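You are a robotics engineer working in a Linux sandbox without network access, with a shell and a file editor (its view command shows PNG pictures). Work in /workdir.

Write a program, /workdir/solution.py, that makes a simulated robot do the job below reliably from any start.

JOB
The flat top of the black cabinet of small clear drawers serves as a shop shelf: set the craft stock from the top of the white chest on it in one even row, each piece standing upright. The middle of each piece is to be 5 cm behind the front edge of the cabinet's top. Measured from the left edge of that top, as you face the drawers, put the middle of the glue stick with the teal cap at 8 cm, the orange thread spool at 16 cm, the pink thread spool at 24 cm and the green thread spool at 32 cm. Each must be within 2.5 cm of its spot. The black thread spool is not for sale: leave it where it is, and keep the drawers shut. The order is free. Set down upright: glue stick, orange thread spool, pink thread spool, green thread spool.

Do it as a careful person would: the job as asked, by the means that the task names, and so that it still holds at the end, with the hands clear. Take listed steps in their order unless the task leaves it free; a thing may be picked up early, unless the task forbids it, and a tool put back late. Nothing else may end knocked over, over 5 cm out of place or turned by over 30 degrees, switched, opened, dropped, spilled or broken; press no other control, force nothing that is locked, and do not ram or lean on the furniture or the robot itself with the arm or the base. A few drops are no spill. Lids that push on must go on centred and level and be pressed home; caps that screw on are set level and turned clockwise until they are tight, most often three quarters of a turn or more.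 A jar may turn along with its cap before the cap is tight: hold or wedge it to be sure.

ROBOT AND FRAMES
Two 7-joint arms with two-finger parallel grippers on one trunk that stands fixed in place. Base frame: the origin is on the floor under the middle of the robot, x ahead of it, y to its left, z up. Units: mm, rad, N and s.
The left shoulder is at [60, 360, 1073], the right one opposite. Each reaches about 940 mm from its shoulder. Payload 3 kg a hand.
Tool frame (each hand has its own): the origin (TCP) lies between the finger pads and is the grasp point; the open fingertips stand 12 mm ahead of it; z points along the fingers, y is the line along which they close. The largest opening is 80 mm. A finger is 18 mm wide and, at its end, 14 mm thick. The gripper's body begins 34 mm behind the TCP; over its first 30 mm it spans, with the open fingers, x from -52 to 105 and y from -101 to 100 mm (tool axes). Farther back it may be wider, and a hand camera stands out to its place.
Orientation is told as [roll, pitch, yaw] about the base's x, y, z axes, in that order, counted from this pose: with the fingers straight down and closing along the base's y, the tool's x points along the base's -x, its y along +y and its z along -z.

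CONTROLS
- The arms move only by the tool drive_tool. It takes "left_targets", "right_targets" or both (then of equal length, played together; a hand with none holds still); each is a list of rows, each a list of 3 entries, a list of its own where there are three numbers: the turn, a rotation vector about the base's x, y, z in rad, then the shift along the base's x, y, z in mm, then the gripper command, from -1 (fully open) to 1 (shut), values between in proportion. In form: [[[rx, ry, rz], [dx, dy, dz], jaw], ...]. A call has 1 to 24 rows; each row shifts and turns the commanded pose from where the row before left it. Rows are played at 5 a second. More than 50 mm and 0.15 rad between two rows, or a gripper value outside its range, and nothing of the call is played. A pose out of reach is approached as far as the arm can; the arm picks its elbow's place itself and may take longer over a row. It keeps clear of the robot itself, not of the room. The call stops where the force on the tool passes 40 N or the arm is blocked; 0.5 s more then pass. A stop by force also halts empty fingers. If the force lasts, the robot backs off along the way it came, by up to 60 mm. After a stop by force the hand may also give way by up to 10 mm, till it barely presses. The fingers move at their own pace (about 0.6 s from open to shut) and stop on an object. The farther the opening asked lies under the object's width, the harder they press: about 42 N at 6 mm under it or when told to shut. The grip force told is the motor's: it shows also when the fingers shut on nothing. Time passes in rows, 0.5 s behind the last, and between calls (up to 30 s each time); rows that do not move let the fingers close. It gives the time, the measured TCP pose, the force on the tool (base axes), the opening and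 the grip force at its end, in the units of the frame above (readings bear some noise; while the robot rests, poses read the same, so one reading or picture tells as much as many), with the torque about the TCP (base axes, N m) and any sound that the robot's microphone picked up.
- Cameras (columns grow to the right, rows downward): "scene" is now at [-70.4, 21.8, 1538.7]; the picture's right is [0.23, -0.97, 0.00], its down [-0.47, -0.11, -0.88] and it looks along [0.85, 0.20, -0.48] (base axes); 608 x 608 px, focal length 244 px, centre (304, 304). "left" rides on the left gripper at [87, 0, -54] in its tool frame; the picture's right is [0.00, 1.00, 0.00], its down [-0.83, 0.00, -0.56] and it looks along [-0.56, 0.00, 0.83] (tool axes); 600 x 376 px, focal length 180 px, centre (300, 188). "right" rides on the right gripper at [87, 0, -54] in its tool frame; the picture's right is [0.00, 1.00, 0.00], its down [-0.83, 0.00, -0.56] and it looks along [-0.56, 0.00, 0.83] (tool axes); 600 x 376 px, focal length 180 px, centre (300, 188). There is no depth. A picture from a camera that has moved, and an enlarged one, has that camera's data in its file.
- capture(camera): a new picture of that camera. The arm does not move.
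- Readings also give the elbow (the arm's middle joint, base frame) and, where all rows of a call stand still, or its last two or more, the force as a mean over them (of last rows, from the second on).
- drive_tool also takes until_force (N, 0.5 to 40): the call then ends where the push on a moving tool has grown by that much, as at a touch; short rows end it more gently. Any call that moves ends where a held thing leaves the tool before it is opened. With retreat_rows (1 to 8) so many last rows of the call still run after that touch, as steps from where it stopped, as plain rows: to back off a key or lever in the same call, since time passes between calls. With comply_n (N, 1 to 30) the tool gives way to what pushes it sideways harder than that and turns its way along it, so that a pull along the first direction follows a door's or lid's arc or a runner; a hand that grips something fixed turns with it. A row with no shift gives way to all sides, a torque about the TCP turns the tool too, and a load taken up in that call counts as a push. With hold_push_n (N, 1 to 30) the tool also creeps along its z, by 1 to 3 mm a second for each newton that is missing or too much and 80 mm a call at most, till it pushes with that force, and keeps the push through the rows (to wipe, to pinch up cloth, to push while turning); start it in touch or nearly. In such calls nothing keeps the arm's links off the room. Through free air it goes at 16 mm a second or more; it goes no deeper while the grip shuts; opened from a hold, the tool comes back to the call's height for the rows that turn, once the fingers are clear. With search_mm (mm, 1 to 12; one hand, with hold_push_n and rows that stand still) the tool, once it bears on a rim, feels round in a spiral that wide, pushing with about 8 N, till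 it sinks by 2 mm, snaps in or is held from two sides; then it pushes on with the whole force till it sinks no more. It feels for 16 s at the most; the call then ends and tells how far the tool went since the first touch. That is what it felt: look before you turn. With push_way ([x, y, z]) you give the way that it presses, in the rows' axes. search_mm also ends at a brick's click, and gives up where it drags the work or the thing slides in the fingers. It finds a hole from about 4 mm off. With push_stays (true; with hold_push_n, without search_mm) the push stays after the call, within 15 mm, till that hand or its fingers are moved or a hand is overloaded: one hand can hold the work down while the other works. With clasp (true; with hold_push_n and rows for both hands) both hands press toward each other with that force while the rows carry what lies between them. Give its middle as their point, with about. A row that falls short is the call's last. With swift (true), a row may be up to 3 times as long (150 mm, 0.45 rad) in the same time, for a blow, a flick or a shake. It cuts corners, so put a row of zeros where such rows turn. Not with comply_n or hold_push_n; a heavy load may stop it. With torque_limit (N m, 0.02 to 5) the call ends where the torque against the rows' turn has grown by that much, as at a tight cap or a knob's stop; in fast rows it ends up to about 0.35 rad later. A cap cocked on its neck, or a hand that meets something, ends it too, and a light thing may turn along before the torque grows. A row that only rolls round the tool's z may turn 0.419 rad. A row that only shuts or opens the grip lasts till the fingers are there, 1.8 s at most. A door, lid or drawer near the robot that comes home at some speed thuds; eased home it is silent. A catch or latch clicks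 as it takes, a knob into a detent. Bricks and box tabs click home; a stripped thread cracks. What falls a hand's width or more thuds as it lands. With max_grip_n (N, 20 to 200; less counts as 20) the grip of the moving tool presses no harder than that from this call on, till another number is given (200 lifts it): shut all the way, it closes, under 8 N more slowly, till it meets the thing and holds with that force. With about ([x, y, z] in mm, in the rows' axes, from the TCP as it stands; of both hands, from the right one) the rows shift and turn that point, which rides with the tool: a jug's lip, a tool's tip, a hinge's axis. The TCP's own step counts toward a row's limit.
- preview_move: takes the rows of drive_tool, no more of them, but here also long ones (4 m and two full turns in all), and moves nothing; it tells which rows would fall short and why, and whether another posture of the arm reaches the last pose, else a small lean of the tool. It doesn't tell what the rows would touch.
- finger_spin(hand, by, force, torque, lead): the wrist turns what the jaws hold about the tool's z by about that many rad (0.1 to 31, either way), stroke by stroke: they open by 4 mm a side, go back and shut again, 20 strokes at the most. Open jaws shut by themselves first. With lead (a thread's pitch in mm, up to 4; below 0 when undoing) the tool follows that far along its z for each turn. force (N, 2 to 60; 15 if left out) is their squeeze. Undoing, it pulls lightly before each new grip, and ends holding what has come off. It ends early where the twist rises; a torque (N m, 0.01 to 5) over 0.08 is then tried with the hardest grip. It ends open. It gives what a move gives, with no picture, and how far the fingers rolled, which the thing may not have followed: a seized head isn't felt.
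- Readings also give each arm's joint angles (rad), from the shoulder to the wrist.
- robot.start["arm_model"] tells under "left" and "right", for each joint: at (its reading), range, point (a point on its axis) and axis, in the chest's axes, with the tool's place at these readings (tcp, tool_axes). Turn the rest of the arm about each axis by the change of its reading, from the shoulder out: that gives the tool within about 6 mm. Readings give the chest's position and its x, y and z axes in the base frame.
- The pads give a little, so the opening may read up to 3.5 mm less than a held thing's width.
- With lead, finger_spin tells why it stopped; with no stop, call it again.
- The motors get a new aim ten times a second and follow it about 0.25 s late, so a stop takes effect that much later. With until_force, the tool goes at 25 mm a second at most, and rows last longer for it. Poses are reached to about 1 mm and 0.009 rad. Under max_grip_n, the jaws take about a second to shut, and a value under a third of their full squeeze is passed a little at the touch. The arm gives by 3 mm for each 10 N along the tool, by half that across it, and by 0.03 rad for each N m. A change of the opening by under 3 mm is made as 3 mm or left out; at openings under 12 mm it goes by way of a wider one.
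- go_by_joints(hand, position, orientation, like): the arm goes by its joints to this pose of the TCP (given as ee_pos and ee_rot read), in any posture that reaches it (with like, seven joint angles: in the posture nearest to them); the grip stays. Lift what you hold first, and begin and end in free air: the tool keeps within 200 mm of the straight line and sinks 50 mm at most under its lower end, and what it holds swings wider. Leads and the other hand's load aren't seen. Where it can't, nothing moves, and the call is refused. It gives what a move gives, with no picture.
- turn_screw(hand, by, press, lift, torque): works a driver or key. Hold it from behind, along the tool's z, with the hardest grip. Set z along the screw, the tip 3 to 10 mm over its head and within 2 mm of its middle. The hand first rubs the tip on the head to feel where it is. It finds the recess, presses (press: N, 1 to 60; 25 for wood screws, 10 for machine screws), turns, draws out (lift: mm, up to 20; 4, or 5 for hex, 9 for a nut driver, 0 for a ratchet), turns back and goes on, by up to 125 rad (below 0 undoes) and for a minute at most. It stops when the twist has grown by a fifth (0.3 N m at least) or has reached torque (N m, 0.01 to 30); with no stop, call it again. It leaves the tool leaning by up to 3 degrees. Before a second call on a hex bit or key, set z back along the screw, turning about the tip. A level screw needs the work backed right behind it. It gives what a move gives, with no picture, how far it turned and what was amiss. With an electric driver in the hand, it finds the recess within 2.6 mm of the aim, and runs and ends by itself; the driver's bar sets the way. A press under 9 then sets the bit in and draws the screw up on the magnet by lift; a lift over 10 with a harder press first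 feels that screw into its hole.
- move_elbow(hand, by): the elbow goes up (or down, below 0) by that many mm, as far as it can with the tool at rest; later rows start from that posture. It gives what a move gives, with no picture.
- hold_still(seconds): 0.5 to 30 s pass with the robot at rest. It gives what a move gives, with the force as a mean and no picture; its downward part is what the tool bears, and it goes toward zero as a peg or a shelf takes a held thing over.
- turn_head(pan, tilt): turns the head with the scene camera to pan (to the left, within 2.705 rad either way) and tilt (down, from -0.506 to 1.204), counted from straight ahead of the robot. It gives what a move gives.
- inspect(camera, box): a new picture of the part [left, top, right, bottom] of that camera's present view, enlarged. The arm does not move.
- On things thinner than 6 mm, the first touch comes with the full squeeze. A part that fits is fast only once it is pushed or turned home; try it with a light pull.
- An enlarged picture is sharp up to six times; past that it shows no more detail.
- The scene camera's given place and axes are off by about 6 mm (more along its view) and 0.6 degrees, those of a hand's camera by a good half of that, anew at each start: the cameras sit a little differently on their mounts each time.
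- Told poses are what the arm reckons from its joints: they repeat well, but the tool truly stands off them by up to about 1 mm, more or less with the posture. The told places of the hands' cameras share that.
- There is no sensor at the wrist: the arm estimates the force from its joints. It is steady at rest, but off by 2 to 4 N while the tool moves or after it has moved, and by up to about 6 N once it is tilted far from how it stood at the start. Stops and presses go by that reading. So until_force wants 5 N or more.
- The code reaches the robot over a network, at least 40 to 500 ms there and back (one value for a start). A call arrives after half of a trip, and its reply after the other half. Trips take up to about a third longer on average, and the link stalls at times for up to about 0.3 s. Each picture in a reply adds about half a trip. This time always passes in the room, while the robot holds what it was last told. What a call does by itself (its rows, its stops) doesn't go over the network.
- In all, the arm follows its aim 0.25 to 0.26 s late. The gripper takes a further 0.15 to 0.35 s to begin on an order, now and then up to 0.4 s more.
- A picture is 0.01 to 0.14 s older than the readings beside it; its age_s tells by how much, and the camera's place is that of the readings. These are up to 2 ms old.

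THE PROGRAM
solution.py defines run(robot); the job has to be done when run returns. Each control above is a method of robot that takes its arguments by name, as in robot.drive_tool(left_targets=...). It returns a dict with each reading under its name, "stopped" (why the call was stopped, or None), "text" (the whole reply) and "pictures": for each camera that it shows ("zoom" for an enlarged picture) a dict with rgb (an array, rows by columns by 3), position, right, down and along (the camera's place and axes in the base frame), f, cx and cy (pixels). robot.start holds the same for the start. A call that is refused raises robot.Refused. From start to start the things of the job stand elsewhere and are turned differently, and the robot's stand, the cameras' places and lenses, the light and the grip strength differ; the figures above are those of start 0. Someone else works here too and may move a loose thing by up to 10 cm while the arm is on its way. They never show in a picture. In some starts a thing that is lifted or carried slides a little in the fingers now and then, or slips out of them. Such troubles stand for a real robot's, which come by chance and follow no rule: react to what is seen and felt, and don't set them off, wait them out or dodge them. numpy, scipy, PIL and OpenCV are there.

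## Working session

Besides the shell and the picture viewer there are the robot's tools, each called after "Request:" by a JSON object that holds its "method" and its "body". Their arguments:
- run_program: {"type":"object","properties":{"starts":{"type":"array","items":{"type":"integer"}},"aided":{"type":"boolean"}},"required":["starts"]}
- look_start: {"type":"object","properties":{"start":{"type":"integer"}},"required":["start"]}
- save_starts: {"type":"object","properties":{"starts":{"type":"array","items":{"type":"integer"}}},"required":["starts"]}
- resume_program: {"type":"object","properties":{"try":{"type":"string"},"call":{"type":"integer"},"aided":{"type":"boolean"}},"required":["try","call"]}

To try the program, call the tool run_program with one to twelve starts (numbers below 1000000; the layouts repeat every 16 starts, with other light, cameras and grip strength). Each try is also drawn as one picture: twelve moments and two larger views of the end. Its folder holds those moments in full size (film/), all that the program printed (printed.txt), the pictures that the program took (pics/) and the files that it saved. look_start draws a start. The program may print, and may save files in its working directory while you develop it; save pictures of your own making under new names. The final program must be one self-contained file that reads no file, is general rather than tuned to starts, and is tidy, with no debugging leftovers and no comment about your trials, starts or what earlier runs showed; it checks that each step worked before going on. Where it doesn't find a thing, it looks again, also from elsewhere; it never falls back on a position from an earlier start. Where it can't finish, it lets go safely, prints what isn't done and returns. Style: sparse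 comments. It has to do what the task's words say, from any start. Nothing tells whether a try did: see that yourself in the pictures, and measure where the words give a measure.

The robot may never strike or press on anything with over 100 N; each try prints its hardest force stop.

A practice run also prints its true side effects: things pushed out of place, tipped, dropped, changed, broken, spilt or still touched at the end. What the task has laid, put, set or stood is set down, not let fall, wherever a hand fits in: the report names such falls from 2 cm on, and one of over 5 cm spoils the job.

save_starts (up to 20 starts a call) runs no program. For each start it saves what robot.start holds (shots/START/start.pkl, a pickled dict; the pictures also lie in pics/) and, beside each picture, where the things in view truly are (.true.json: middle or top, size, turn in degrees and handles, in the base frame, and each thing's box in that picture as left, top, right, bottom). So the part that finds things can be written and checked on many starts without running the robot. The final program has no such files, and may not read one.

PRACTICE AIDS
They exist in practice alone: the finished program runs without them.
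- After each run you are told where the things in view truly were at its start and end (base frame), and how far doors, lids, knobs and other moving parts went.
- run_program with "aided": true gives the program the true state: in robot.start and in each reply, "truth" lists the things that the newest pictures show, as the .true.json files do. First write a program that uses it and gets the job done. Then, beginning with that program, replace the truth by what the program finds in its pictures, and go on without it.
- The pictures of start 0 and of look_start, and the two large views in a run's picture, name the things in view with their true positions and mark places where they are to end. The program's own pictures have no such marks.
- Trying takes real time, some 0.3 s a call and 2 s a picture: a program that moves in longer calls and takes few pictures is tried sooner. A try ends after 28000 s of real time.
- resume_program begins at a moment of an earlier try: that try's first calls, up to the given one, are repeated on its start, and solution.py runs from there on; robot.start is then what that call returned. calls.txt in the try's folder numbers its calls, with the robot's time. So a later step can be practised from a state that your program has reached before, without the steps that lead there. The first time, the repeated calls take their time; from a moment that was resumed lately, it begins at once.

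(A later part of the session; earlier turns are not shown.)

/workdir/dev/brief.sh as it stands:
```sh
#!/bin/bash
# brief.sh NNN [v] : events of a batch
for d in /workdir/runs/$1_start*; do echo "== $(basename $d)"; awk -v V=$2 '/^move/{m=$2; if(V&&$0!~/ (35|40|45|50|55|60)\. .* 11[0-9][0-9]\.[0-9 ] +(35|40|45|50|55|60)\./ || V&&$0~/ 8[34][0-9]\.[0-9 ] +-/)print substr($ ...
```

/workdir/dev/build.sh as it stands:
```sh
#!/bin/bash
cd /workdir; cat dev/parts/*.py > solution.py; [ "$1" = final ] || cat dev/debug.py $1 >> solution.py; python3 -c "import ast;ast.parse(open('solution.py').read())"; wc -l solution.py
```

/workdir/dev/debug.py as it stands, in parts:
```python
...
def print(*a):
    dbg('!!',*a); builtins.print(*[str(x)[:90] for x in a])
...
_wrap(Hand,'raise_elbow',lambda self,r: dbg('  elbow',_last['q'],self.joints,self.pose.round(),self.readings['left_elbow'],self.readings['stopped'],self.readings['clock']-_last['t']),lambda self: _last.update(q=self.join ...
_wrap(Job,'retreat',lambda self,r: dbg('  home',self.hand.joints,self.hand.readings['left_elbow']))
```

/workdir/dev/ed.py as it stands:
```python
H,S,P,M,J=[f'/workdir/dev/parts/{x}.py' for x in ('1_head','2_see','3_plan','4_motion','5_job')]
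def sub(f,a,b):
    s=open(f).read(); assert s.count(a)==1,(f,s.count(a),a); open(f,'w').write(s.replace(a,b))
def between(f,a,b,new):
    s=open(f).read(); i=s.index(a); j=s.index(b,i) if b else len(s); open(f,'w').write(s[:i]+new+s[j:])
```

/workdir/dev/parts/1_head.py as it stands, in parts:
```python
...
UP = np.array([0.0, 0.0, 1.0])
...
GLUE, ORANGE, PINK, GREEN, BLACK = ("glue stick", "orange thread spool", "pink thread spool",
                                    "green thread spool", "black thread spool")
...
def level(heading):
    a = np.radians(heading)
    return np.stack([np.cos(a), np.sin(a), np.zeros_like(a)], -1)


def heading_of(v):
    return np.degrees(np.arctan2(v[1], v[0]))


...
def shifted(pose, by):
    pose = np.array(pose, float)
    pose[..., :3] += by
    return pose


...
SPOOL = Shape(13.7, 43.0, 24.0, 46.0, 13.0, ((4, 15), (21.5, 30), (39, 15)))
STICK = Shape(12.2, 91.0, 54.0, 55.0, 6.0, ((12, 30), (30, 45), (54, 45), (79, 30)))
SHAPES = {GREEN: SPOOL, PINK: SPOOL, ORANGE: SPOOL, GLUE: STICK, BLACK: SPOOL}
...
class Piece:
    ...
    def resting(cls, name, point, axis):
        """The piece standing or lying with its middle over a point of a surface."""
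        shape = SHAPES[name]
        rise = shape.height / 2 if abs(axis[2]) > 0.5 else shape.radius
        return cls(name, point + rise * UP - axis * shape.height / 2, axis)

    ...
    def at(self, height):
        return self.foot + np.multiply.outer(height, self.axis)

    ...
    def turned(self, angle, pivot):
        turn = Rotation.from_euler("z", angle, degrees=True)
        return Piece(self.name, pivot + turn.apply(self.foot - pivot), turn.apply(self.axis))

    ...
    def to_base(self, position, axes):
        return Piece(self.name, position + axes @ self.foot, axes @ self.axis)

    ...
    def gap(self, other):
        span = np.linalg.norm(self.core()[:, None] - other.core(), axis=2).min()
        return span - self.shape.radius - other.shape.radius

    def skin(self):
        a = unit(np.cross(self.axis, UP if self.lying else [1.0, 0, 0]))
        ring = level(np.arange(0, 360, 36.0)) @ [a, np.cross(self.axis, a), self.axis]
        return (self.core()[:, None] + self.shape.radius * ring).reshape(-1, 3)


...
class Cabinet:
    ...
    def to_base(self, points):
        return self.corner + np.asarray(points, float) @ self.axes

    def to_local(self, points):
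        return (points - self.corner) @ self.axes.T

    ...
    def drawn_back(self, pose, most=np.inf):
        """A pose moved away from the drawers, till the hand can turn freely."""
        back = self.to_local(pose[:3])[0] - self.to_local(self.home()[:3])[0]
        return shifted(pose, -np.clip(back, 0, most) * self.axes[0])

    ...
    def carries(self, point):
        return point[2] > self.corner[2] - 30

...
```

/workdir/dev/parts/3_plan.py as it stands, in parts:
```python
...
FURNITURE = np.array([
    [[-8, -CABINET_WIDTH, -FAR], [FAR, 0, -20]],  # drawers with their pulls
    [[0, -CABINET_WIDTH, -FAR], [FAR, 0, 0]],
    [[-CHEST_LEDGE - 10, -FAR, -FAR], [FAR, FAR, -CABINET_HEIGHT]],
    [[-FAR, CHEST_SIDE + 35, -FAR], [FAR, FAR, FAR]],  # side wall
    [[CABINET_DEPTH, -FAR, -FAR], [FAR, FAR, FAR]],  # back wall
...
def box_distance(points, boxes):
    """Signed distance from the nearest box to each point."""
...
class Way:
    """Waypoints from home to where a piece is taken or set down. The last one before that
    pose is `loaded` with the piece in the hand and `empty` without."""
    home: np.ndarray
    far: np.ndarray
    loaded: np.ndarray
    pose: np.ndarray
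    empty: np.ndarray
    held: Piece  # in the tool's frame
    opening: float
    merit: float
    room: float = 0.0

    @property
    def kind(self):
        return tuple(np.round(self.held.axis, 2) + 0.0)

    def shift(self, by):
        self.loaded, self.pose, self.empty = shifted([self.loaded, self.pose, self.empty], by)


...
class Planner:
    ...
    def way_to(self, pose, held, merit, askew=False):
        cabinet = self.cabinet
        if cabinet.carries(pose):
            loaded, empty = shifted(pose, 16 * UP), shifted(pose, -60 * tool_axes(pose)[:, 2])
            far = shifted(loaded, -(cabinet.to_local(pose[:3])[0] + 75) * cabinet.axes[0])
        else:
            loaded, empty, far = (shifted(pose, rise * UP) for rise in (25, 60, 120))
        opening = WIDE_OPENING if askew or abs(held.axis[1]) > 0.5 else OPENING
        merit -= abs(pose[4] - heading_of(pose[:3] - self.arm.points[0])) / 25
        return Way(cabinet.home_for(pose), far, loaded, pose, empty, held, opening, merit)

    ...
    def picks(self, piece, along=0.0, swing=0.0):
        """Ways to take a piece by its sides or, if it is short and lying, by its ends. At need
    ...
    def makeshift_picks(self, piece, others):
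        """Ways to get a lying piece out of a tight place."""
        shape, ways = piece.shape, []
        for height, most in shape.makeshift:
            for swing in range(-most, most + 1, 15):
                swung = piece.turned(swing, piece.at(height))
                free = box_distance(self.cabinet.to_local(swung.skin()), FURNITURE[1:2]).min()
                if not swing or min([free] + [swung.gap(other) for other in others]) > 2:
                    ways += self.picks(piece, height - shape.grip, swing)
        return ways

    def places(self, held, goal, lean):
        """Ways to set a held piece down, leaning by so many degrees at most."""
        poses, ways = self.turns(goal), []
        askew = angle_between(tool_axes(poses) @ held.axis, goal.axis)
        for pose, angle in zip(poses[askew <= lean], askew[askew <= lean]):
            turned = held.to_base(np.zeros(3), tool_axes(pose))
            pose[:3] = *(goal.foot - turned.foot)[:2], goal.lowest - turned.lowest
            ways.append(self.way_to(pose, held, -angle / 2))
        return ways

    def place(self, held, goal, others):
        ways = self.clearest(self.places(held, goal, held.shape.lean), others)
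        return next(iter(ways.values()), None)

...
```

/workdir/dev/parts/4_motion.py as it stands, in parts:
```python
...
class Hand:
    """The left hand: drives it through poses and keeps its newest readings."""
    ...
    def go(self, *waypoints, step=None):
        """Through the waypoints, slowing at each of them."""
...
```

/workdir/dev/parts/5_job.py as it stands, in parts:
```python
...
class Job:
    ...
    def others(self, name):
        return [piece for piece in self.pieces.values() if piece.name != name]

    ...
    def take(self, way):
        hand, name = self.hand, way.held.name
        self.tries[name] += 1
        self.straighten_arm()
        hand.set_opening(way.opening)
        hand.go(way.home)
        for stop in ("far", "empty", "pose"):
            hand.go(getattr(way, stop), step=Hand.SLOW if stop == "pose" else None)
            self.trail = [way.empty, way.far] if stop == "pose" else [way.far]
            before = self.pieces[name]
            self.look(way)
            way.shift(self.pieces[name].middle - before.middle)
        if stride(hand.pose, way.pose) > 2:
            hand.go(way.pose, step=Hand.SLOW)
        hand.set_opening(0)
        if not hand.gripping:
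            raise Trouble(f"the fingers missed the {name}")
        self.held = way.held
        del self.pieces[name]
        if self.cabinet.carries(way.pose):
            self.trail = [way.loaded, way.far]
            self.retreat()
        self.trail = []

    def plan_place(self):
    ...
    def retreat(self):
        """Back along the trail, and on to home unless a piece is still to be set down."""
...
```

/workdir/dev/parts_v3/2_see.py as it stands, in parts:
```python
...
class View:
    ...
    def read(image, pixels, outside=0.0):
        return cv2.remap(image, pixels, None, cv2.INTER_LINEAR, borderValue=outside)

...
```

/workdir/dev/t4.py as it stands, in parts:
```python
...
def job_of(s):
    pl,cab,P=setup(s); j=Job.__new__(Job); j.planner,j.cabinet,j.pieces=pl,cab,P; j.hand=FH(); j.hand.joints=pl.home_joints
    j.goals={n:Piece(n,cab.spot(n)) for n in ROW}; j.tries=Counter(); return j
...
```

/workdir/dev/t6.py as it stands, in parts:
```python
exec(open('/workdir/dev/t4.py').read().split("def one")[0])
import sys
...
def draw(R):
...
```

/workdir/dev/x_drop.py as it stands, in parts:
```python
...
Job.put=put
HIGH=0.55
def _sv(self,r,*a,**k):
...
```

View /workdir/runs/032_start46/film.png

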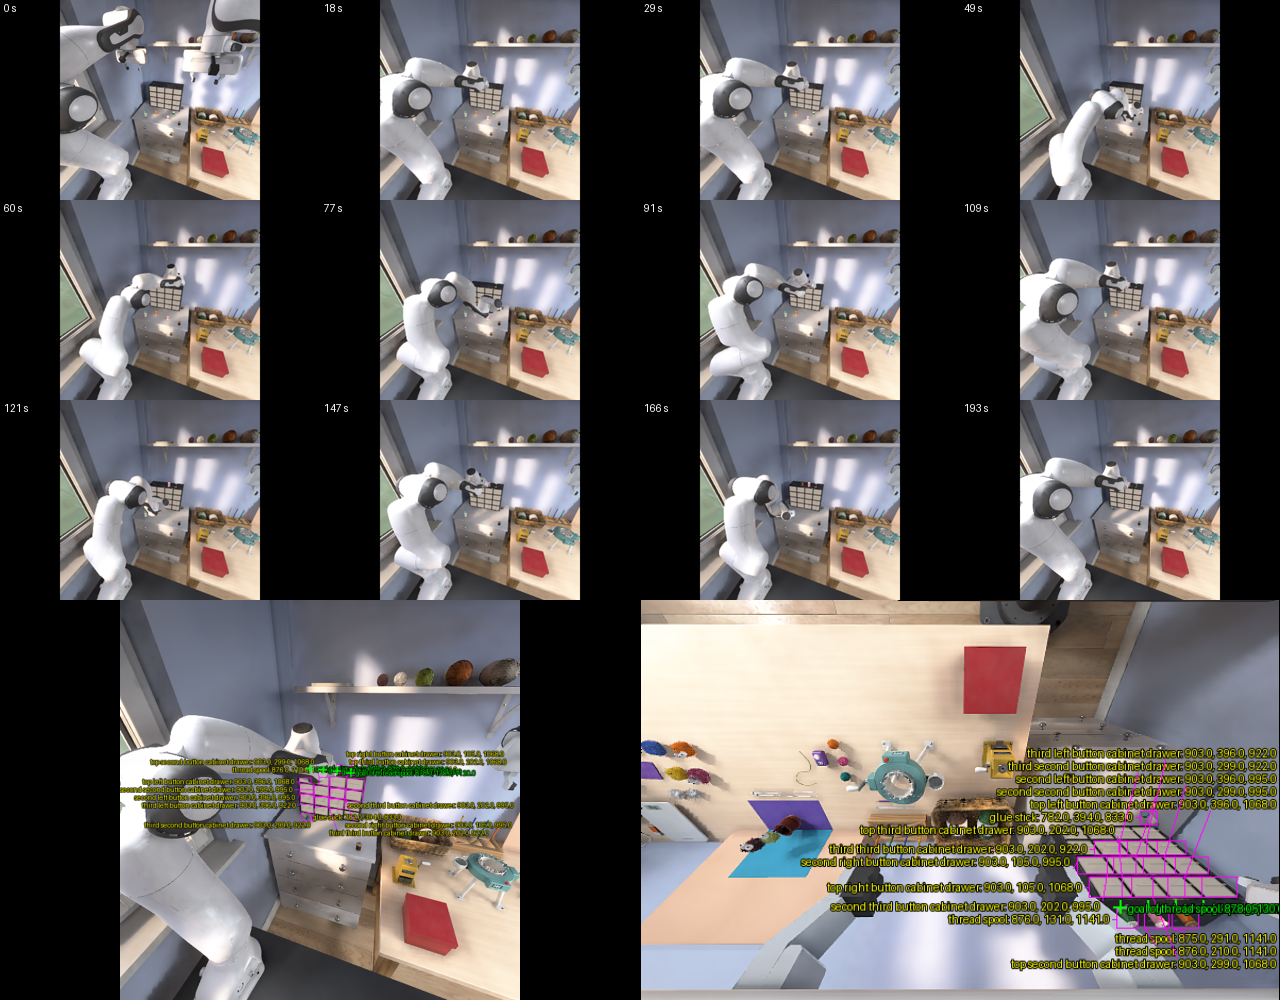

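```bash
cd /workdir; export OMP_NUM_THREADS=1; cat > /tmp/e.py <<'EOF'
import sys; sys.path.insert(0,'/workdir/dev')
from ed import *
sub(H,'((12, 30), (30, 45), (54, 45), (79, 30))','((12, 45), (30, 45), (54, 45), (79, 45))')
sub(P,'''    merit: float
    room: float = 0.0
''','''    merit: float
    askew: bool
    room: float = 0.0
''')
sub(P,'''            loaded, empty, far = (shifted(pose, rise * UP) for rise in (25, 60, 120))
''','''            loaded, empty, far = (shifted(pose, rise * UP) for rise in (25, 60, 120))
            if askew:
                loaded = cabinet.drawn_back(shifted(pose, 3 * UP), 45)
''')
sub(P,'''empty, held, opening, merit)''','''empty, held, opening, merit, askew)''')
between(P,'''        """Ways to get a lying piece out''','''    def places(''','''        """Ways to get a lying piece out of a tight place. One that is caught against the
        cabinet swings the rest of the way round as it is drawn back."""
        shape, ways = piece.shape, []
        for height, most in shape.makeshift:
            for swing in range(-most, most + 1, 15):
                swung = piece.turned(swing, piece.at(height))
                if not swing or all(swung.gap(other) > 2 for other in others):
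                    ways += self.picks(piece, height - shape.grip, swing)
        return ways

''')
sub(J,'''        if self.cabinet.carries(way.pose):
            self.trail = [way.loaded, way.far]
            self.retreat()
        self.trail = []
''','''        self.trail = [way.loaded, way.far] if self.cabinet.carries(way.pose) else []
        if way.askew:
            hand.go(way.loaded, step=Hand.SLOW)
        self.retreat()
''')
EOF
python3 /tmp/e.py; cat > dev/t9.py <<'EOF'
exec(open('/workdir/dev/t6.py').read().split("\nif __name__")[0])
def sample(i):
    rng=np.random.default_rng(i); j=job_of(int(rng.integers(16))); cab=j.cabinet
    order=[GREEN,PINK,ORANGE,GLUE]; n=GLUE if i%3 else order[rng.integers(3)]
    for m in order: j.pieces[m]=j.goals[m]
    j.goals={n:j.goals[n]}
    while True:
        x,y=rng.uniform(-75,-10),rng.uniform(-300,20) if n==GLUE else rng.uniform(-420,20)
        ax=level(np.array(rng.uniform(0,360)))
        p=Piece.resting(n,cab.to_base([x,y,-300]),ax)
        if box_distance(cab.to_local(p.skin()),FURNITURE[:2]).min()>-6 and all(p.gap(o)>0 for o in j.others(n)): break
    j.pieces[n]=p; return j,n,p
if __name__=='__main__':
    R=Pool(2).map(one,range(int(sys.argv[1])),chunksize=1); draw(R)
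    for r in R:
        if not r['ok']: print(r['i'],r['n'][:3],np.round(r['loc'][:2]),round(heading_of(r['ax'])),r['k'],r['tr'])
    print(sum(r['ok'] for r in R),len(R),max(r['t'] for r in R))
EOF
time python3 dev/t9.py 60
```

```text
13 glu [-19. -40.] 94 0 
19 glu [-55. -70.] -79 0 
23 glu [-33. -27.] 73 0 
29 glu [ -42. -134.] 95 0 
32 glu [ -38. -179.] 116 0 
37 glu [ -32. -278.] -107 0 
42 ora [-46. -42.] -109 0 
49 glu [ -32. -296.] -81 0 
53 glu [-68. -87.] -65 0 
51 60 5.128944158554077
real	1m13.215s
user	2m21.941s
sys	0m0.507s
```

```bash
cd /workdir; cat > /tmp/e.py <<'EOF'
import sys; sys.path.insert(0,'/workdir/dev')
from ed import *
sub(J,'''        self.trail = [way.loaded, way.far] if self.cabinet.carries(way.pose) else []
        if way.askew:
            hand.go(way.loaded, step=Hand.SLOW)
        self.retreat()
''','''        on_cabinet = self.cabinet.carries(way.pose)
        if on_cabinet or way.askew:
            self.trail = [way.loaded, way.far]
            hand.go(way.loaded, step=Hand.SLOW)
        if on_cabinet:
            hand.go(way.far)
        self.trail = []
''')
EOF
python3 /tmp/e.py; sed -i 's/^HIGH=0.55/HIGH=0.45/' dev/x_drop.py; sed -i "s/ dbg('  home',self.hand.joints,self.hand.readings\['left_elbow'\]))/ self.hand.readings['left_elbow'][1]-self.cabinet.corner[1]>20 and dbg('  ELBOW',self.hand.joints,self.hand.readings['left_elbow']))/" dev/debug.py; sed -i '/raise_elbow/d' dev/debug.py; sed -i 's/joints differ|DROP|VETO/joints differ|DROP|VETO|ELBOW/' dev/brief.sh; dev/build.sh dev/x_drop.py
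```

```text
1489 solution.py
```

Request:
{"method": "run_program", "body": {"starts": [1,5,10,14], "aided": true}}

```text
start 1: the program ran to its end; ended at 361 s after 232 calls; force stops 0; side effects: none; picture: runs/033_start1/film.png
truly, at the start (base frame, mm): glue stick middle [614.0, 360.0, 861.0], turned -90.0 degrees; button cabinet top top [908.0, 200.0, 1120.0], turned -90.0 degrees; thread spool middle [724.0, 328.0, 841.0], turned 146.0 degrees; thread spool middle [665.0, 141.0, 841.0], turned 170.0 degrees; thread spool middle [691.0, 30.0, 841.0], turned -172.0 degrees
truly, at the end (base frame, mm): glue stick middle [876.0, 319.0, 1161.0], turned -95.0 degrees; button cabinet top top [908.0, 200.0, 1120.0], turned -90.0 degrees; thread spool middle [877.0, 240.0, 1141.0], turned 122.0 degrees; thread spool middle [878.0, 161.0, 1141.0], turned 133.0 degrees; thread spool middle [878.0, 80.0, 1141.0], turned 89.0 degrees; glue stick cap middle [876.0, 319.0, 1200.0], turned -95.0 degrees; top second button cabinet drawer middle [903.0, 248.0, 1068.0], slid to 0.0 (shut 0.0, open 125.0); top third button cabinet drawer middle [903.0, 151.0, 1068.0], slid to 0.0 (shut 0.0, open 125.0); top left button cabinet drawer middle [903.0, 345.0, 1068.0], slid to 0.0 (shut 0.0, open 125.0); second second button cabinet drawer middle [903.0, 248.0, 995.0], slid to 0.0 (shut 0.0, open 125.0); second third button cabinet drawer middle [903.0, 151.0, 995.0], slid to 0.0 (shut 0.0, open 125.0); top right button cabinet drawer middle [903.0, 54.0, 1068.0], slid to 0.0 (shut 0.0, open 125.0); second left button cabinet drawer middle [903.0, 345.0, 995.0], slid to 0.0 (shut 0.0, open 125.0); second right button cabinet drawer middle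 [903.0, 54.0, 995.0], slid to 0.0 (shut 0.0, open 125.0); third second button cabinet drawer middle [903.0, 248.0, 922.0], slid to 0.0 (shut 0.0, open 125.0); third third button cabinet drawer middle [903.0, 151.0, 922.0], slid to 0.0 (shut 0.0, open 125.0)
truly, parts that move: pattern book front half turns from 0 (shut) to 180 (open) degrees: -0 at the start, -0 to -0 on the way, -0 at the end; top third button cabinet drawer slides from 0 (shut) to 125 (open) mm: 0 at the start, 0 to 0 on the way, 0 at the end; top second button cabinet drawer slides from 0 (shut) to 125 (open) mm: 0 at the start, 0 to 0 on the way, 0 at the end; top left button cabinet drawer slides from 0 (shut) to 125 (open) mm: 0 at the start, 0 to 0 on the way, 0 at the end; top right button cabinet drawer slides from 0 (shut) to 125 (open) mm: 0 at the start, 0 to 0 on the way, 0 at the end; second second button cabinet drawer slides from 0 (shut) to 125 (open) mm: 0 at the start, 0 to 0 on the way, 0 at the end; second third button cabinet drawer slides from 0 (shut) to 125 (open) mm: 0 at the start, 0 to 0 on the way, 0 at the end; second left button cabinet drawer slides from 0 (shut) to 125 (open) mm: 0 at the start, 0 to 0 on the way, 0 at the end
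dropped on purpose
dropped on purpose
dropped on purpose
dropped on purpose

start 5: the program ran to its end; ended at 412 s after 262 calls; force stops 0; side effects: none; picture: runs/033_start5/film.png
truly, at the start (base frame, mm): glue stick middle [667.0, 360.0, 861.0], turned -90.0 degrees; button cabinet top top [908.0, 200.0, 1120.0], turned -90.0 degrees; thread spool middle [717.0, 322.0, 841.0], turned 167.0 degrees; thread spool middle [681.0, 168.0, 841.0], turned -13.0 degrees; thread spool middle [589.0, 55.0, 841.0], turned 117.0 degrees; knitting pattern book middle [875.0, 200.0, 1543.0], turned -90.0 degrees; pattern book front half middle [875.0, 200.0, 1549.0], turned to -0.0 degrees (shut 0.0, open 180.0)
truly, at the end (base frame, mm): glue stick middle [877.0, 318.0, 1161.0], turned 133.0 degrees; button cabinet top top [908.0, 200.0, 1120.0], turned -90.0 degrees; thread spool middle [878.0, 239.0, 1141.0], turned 133.0 degrees; thread spool middle [879.0, 159.0, 1141.0], turned -49.0 degrees; thread spool middle [878.0, 79.0, 1141.0], turned 95.0 degrees; glue stick cap middle [877.0, 318.0, 1200.0], turned 133.0 degrees; top second button cabinet drawer middle [903.0, 249.0, 1068.0], slid to 0.0 (shut 0.0, open 125.0); top third button cabinet drawer middle [903.0, 152.0, 1068.0], slid to 0.0 (shut 0.0, open 125.0); top left button cabinet drawer middle [903.0, 346.0, 1068.0], slid to 0.0 (shut 0.0, open 125.0); second second button cabinet drawer middle [903.0, 249.0, 995.0], slid to 0.0 (shut 0.0, open 125.0); second third button cabinet drawer middle [903.0, 152.0, 995.0], slid to 0.0 (shut 0.0, open 125.0); top right button cabinet drawer middle [903.0, 55.0, 1068.0], slid to 0.0 (shut 0.0, open 125.0); second left button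 cabinet drawer middle [903.0, 346.0, 995.0], slid to 0.0 (shut 0.0, open 125.0); second right button cabinet drawer middle [903.0, 55.0, 995.0], slid to 0.0 (shut 0.0, open 125.0); third second button cabinet drawer middle [903.0, 249.0, 922.0], slid to 0.0 (shut 0.0, open 125.0); third third button cabinet drawer middle [903.0, 152.0, 922.0], slid to 0.0 (shut 0.0, open 125.0)
truly, parts that move: pattern book front half turns from 0 (shut) to 180 (open) degrees: -0 at the start, -0 to -0 on the way, -0 at the end; top second button cabinet drawer slides from 0 (shut) to 125 (open) mm: 0 at the start, 0 to 0 on the way, 0 at the end; top third button cabinet drawer slides from 0 (shut) to 125 (open) mm: 0 at the start, 0 to 0 on the way, 0 at the end; top left button cabinet drawer slides from 0 (shut) to 125 (open) mm: 0 at the start, 0 to 0 on the way, 0 at the end; top right button cabinet drawer slides from 0 (shut) to 125 (open) mm: 0 at the start, 0 to 0 on the way, 0 at the end; second second button cabinet drawer slides from 0 (shut) to 125 (open) mm: 0 at the start, 0 to 0 on the way, 0 at the end; second third button cabinet drawer slides from 0 (shut) to 125 (open) mm: 0 at the start, 0 to 0 on the way, 0 at the end; second left button cabinet drawer slides from 0 (shut) to 125 (open) mm: 0 at the start, 0 to 0 on the way, 0 at the end
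dropped on purpose
dropped on purpose
dropped on purpose
dropped on purpose

start 10: the program ran to its end; ended at 480 s after 287 calls; force stops 0; side effects: none; picture: runs/033_start10/film.png
truly, at the start (base frame, mm): glue stick middle [648.0, 327.0, 861.0], turned -90.0 degrees; button cabinet top top [908.0, 200.0, 1120.0], turned -90.0 degrees; thread spool middle [719.0, 295.0, 841.0], turned -105.0 degrees; thread spool middle [680.0, 111.0, 841.0], turned -126.0 degrees; thread spool middle [600.0, 58.0, 841.0], turned 85.0 degrees; part-used ball of yarn middle [820.0, -10.0, 1561.0], turned 50.0 degrees
truly, at the end (base frame, mm): glue stick middle [878.0, 319.0, 1161.0], turned -94.0 degrees; button cabinet top top [908.0, 200.0, 1120.0], turned -90.0 degrees; thread spool middle [876.0, 239.0, 1141.0], turned 132.0 degrees; thread spool middle [875.0, 160.0, 1141.0], turned -156.0 degrees; thread spool middle [875.0, 80.0, 1141.0], turned 145.0 degrees; glue stick cap middle [878.0, 319.0, 1200.0], turned -94.0 degrees; top second button cabinet drawer middle [903.0, 248.0, 1068.0], slid to 0.0 (shut 0.0, open 125.0); top third button cabinet drawer middle [903.0, 151.0, 1068.0], slid to 0.0 (shut 0.0, open 125.0); top left button cabinet drawer middle [903.0, 345.0, 1068.0], slid to 0.0 (shut 0.0, open 125.0); second second button cabinet drawer middle [903.0, 248.0, 995.0], slid to 0.0 (shut 0.0, open 125.0); second third button cabinet drawer middle [903.0, 151.0, 995.0], slid to 0.0 (shut 0.0, open 125.0); top right button cabinet drawer middle [903.0, 54.0, 1068.0], slid to 0.0 (shut 0.0, open 125.0); second left button cabinet drawer middle [903.0, 345.0, 995.0], slid to 0.0 (shut 0.0, open 125.0); second right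 button cabinet drawer middle [903.0, 54.0, 995.0], slid to 0.0 (shut 0.0, open 125.0); third second button cabinet drawer middle [903.0, 248.0, 922.0], slid to 0.0 (shut 0.0, open 125.0); third third button cabinet drawer middle [903.0, 151.0, 922.0], slid to 0.0 (shut 0.0, open 125.0)
truly, parts that move: pattern book front half turns from 0 (shut) to 180 (open) degrees: -0 at the start, -0 to -0 on the way, -0 at the end; top third button cabinet drawer slides from 0 (shut) to 125 (open) mm: 0 at the start, 0 to 0 on the way, 0 at the end; top second button cabinet drawer slides from 0 (shut) to 125 (open) mm: 0 at the start, 0 to 0 on the way, 0 at the end; top left button cabinet drawer slides from 0 (shut) to 125 (open) mm: 0 at the start, 0 to 0 on the way, 0 at the end; top right button cabinet drawer slides from 0 (shut) to 125 (open) mm: 0 at the start, 0 to 0 on the way, 0 at the end; second second button cabinet drawer slides from 0 (shut) to 125 (open) mm: 0 at the start, 0 to 0 on the way, 0 at the end; second third button cabinet drawer slides from 0 (shut) to 125 (open) mm: 0 at the start, 0 to 0 on the way, 0 at the end; second left button cabinet drawer slides from 0 (shut) to 125 (open) mm: 0 at the start, 0 to 0 on the way, 0 at the end
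dropped on purpose
dropped on purpose
dropped on purpose
dropped on purpose

start 14: the program ran to its end; ended at 683 s after 337 calls; force stops 0; side effects: none; picture: runs/033_start14/film.png
truly, at the start (base frame, mm): glue stick middle [616.0, 410.0, 861.0], turned -90.0 degrees; button cabinet top top [908.0, 250.0, 1120.0], turned -90.0 degrees; thread spool middle [705.0, 313.0, 841.0], turned 175.0 degrees; thread spool middle [657.0, 160.0, 841.0], turned 151.0 degrees; thread spool middle [747.0, 113.0, 841.0], turned -48.0 degrees
truly, at the end (base frame, mm): glue stick middle [879.0, 367.0, 1161.0], turned -148.0 degrees; button cabinet top top [908.0, 250.0, 1120.0], turned -90.0 degrees; thread spool middle [876.0, 287.0, 1141.0], turned -156.0 degrees; thread spool middle [878.0, 209.0, 1141.0], turned 43.0 degrees; thread spool middle [874.0, 128.0, 1141.0], turned 40.0 degrees; glue stick cap middle [879.0, 367.0, 1200.0], turned -148.0 degrees; top second button cabinet drawer middle [903.0, 298.0, 1068.0], slid to 0.0 (shut 0.0, open 125.0); top third button cabinet drawer middle [903.0, 201.0, 1068.0], slid to 0.0 (shut 0.0, open 125.0); top left button cabinet drawer middle [903.0, 395.0, 1068.0], slid to 0.0 (shut 0.0, open 125.0); second second button cabinet drawer middle [903.0, 298.0, 995.0], slid to 0.0 (shut 0.0, open 125.0); second third button cabinet drawer middle [903.0, 201.0, 995.0], slid to 0.0 (shut 0.0, open 125.0); top right button cabinet drawer middle [903.0, 104.0, 1068.0], slid to 0.0 (shut 0.0, open 125.0); second left button cabinet drawer middle [903.0, 395.0, 995.0], slid to 0.0 (shut 0.0, open 125.0); second right button cabinet drawer middle [903.0, 104.0, 995.0], slid to 0.0 (shut 0.0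, open 125.0); third second button cabinet drawer middle [903.0, 298.0, 922.0], slid to 0.0 (shut 0.0, open 125.0); third third button cabinet drawer middle [903.0, 201.0, 922.0], slid to 0.0 (shut 0.0, open 125.0)
truly, parts that move: pattern book front half turns from 0 (shut) to 180 (open) degrees: -0 at the start, -0 to -0 on the way, -0 at the end; top second button cabinet drawer slides from 0 (shut) to 125 (open) mm: 0 at the start, 0 to 0 on the way, 0 at the end; top third button cabinet drawer slides from 0 (shut) to 125 (open) mm: 0 at the start, 0 to 0 on the way, 0 at the end; top left button cabinet drawer slides from 0 (shut) to 125 (open) mm: 0 at the start, 0 to 0 on the way, 0 at the end; top right button cabinet drawer slides from 0 (shut) to 125 (open) mm: 0 at the start, 0 to 0 on the way, 0 at the end; second second button cabinet drawer slides from 0 (shut) to 125 (open) mm: 0 at the start, 0 to 0 on the way, 0 at the end; second third button cabinet drawer slides from 0 (shut) to 125 (open) mm: 0 at the start, 0 to 0 on the way, 0 at the end; second left button cabinet drawer slides from 0 (shut) to 125 (open) mm: 0 at the start, 0 to 0 on the way, 0 at the end
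dropped on purpose
dropped on purpose
dropped on purpose
dropped on purpose
the hand stopped on its way: stopped in row 16 (left hand): the held thing left the tool; 
the hand stopped on its way: stopped in row 7 (left hand): the held thing left the tool; t
the green thread spool left the fingers
the hand stopped on its way: stopped in row 18 (left hand): the held thing left the tool;
```

```bash
cd /workdir; dev/brief.sh 033 v | uniq | head -120
```

```text
== 033_start1
DROP gre [-103 -343 51] [39 28]
DROP pin [ -77 -240 51] [45 10]
DROP glu [-193 -48 97] [55 29]
DROP ora [ -94 -106 51] [45 31]
move none t344
move none t356
== 033_start10
DROP gre [ -77 -319 87] [45 2]
LIES thr [ -76 -362 15] 90 | seen gre [ -74 -363] -89 z0
DROP pin [ -75 -239 73] [45 8]
DROP glu [-173 -77 86] [55 32]
DROP ora [ -75 -161 123] [45 15]
LIES thr [ -88 -143 15] 90 | seen ora [ -86 -142] 126 z0
move green room 8 10 [753 37 838 -25 178] [627 119 838 0 90 ] t270
move green room 5 14 [623 119 837 -40 179] [ 872 79 1144 50 7] t319
move orange room 8 10 [741 257 838 25 36] [668 212 838 0 90 ] t372
move orange room 5 7 [664 208 838 -35 180] [ 872 240 1144 55 0 ] t410
move none t462
move none t474
== 033_start14
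DROP gre [ -75 -320 129] [35 3]
LIES thr [ -70 -218 16] 90 | seen gre [ -67 -217] -96 z0
DROP pin [-125 -240 90] [45 14]
LIES thr [-137 -183 16] 90 | seen pin [-136 -184] 107 z0
DROP ora [-126 -139 69] [40 44]
LIES thr [-113 -99 16] 90 | seen ora [-112 -99] 104 z0
DROP glu [-133 -65 101] [55 25]
move orange room 6 14 [716 353 837 -35 105] [ 873 287 1143 55 15 ] t276
move pink room 6 14 [691 269 837 -35 104] [ 873 207 1143 55 15 ] t328
 ELBOW [ 1 -0 -1 2 -0 0 -2] [144.9, 499.0, 1356]
move green room 7 10 [759 231 837 -30 178] [668 258 837 0 90 ] t387
green STOP stopped in row 16 (left hand): the held thing left the [734 239 957 -22 155] 7 
LIES thr [ -62 -129 16] 90 | seen gre [ -60 -129] -105 z-0
move green room 8 14 [756 321 837 -25 179] [668 265 840 0 90 ] t447
green STOP stopped in row 7 (left hand): the held thing left the t [676 276 865 -4 108] 28.7
LIES thr [-147 -175 16] 90 | seen
!! the green left the fingers
move green room 5 14 [678 273 837 -35 194] [ 873 127 1143 55 15 ] t542
green STOP stopped in row 18 (left hand): the held thing left the [673 240 868 -15 159] 0 
LIES thr [-172 -201 16] 90 | seen gre [-171 -200] 166 z0
move green room 5 14 [654 251 837 -35 166] [ 873 127 1143 55 15 ] t599
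move none t661
move none t676
== 033_start5
DROP gre [-192 -339 51] [45 0]
DROP pin [ -75 -239 56] [45 9]
DROP glu [-100 -70 159] [55 24]
LIES glu [-47 12 17] 90 | seen glu [-39 18] 53 z0
DROP ora [ -97 -115 51] [45 27]
move glue stick room 6 6 [780 405 833 50 22] [668 193 833 50 90 ] t306
move glue stick room 6 14 [668 215 834 -30 90] [ 874 317 1171 60 15 ] t351
move none t394
move none t406
```

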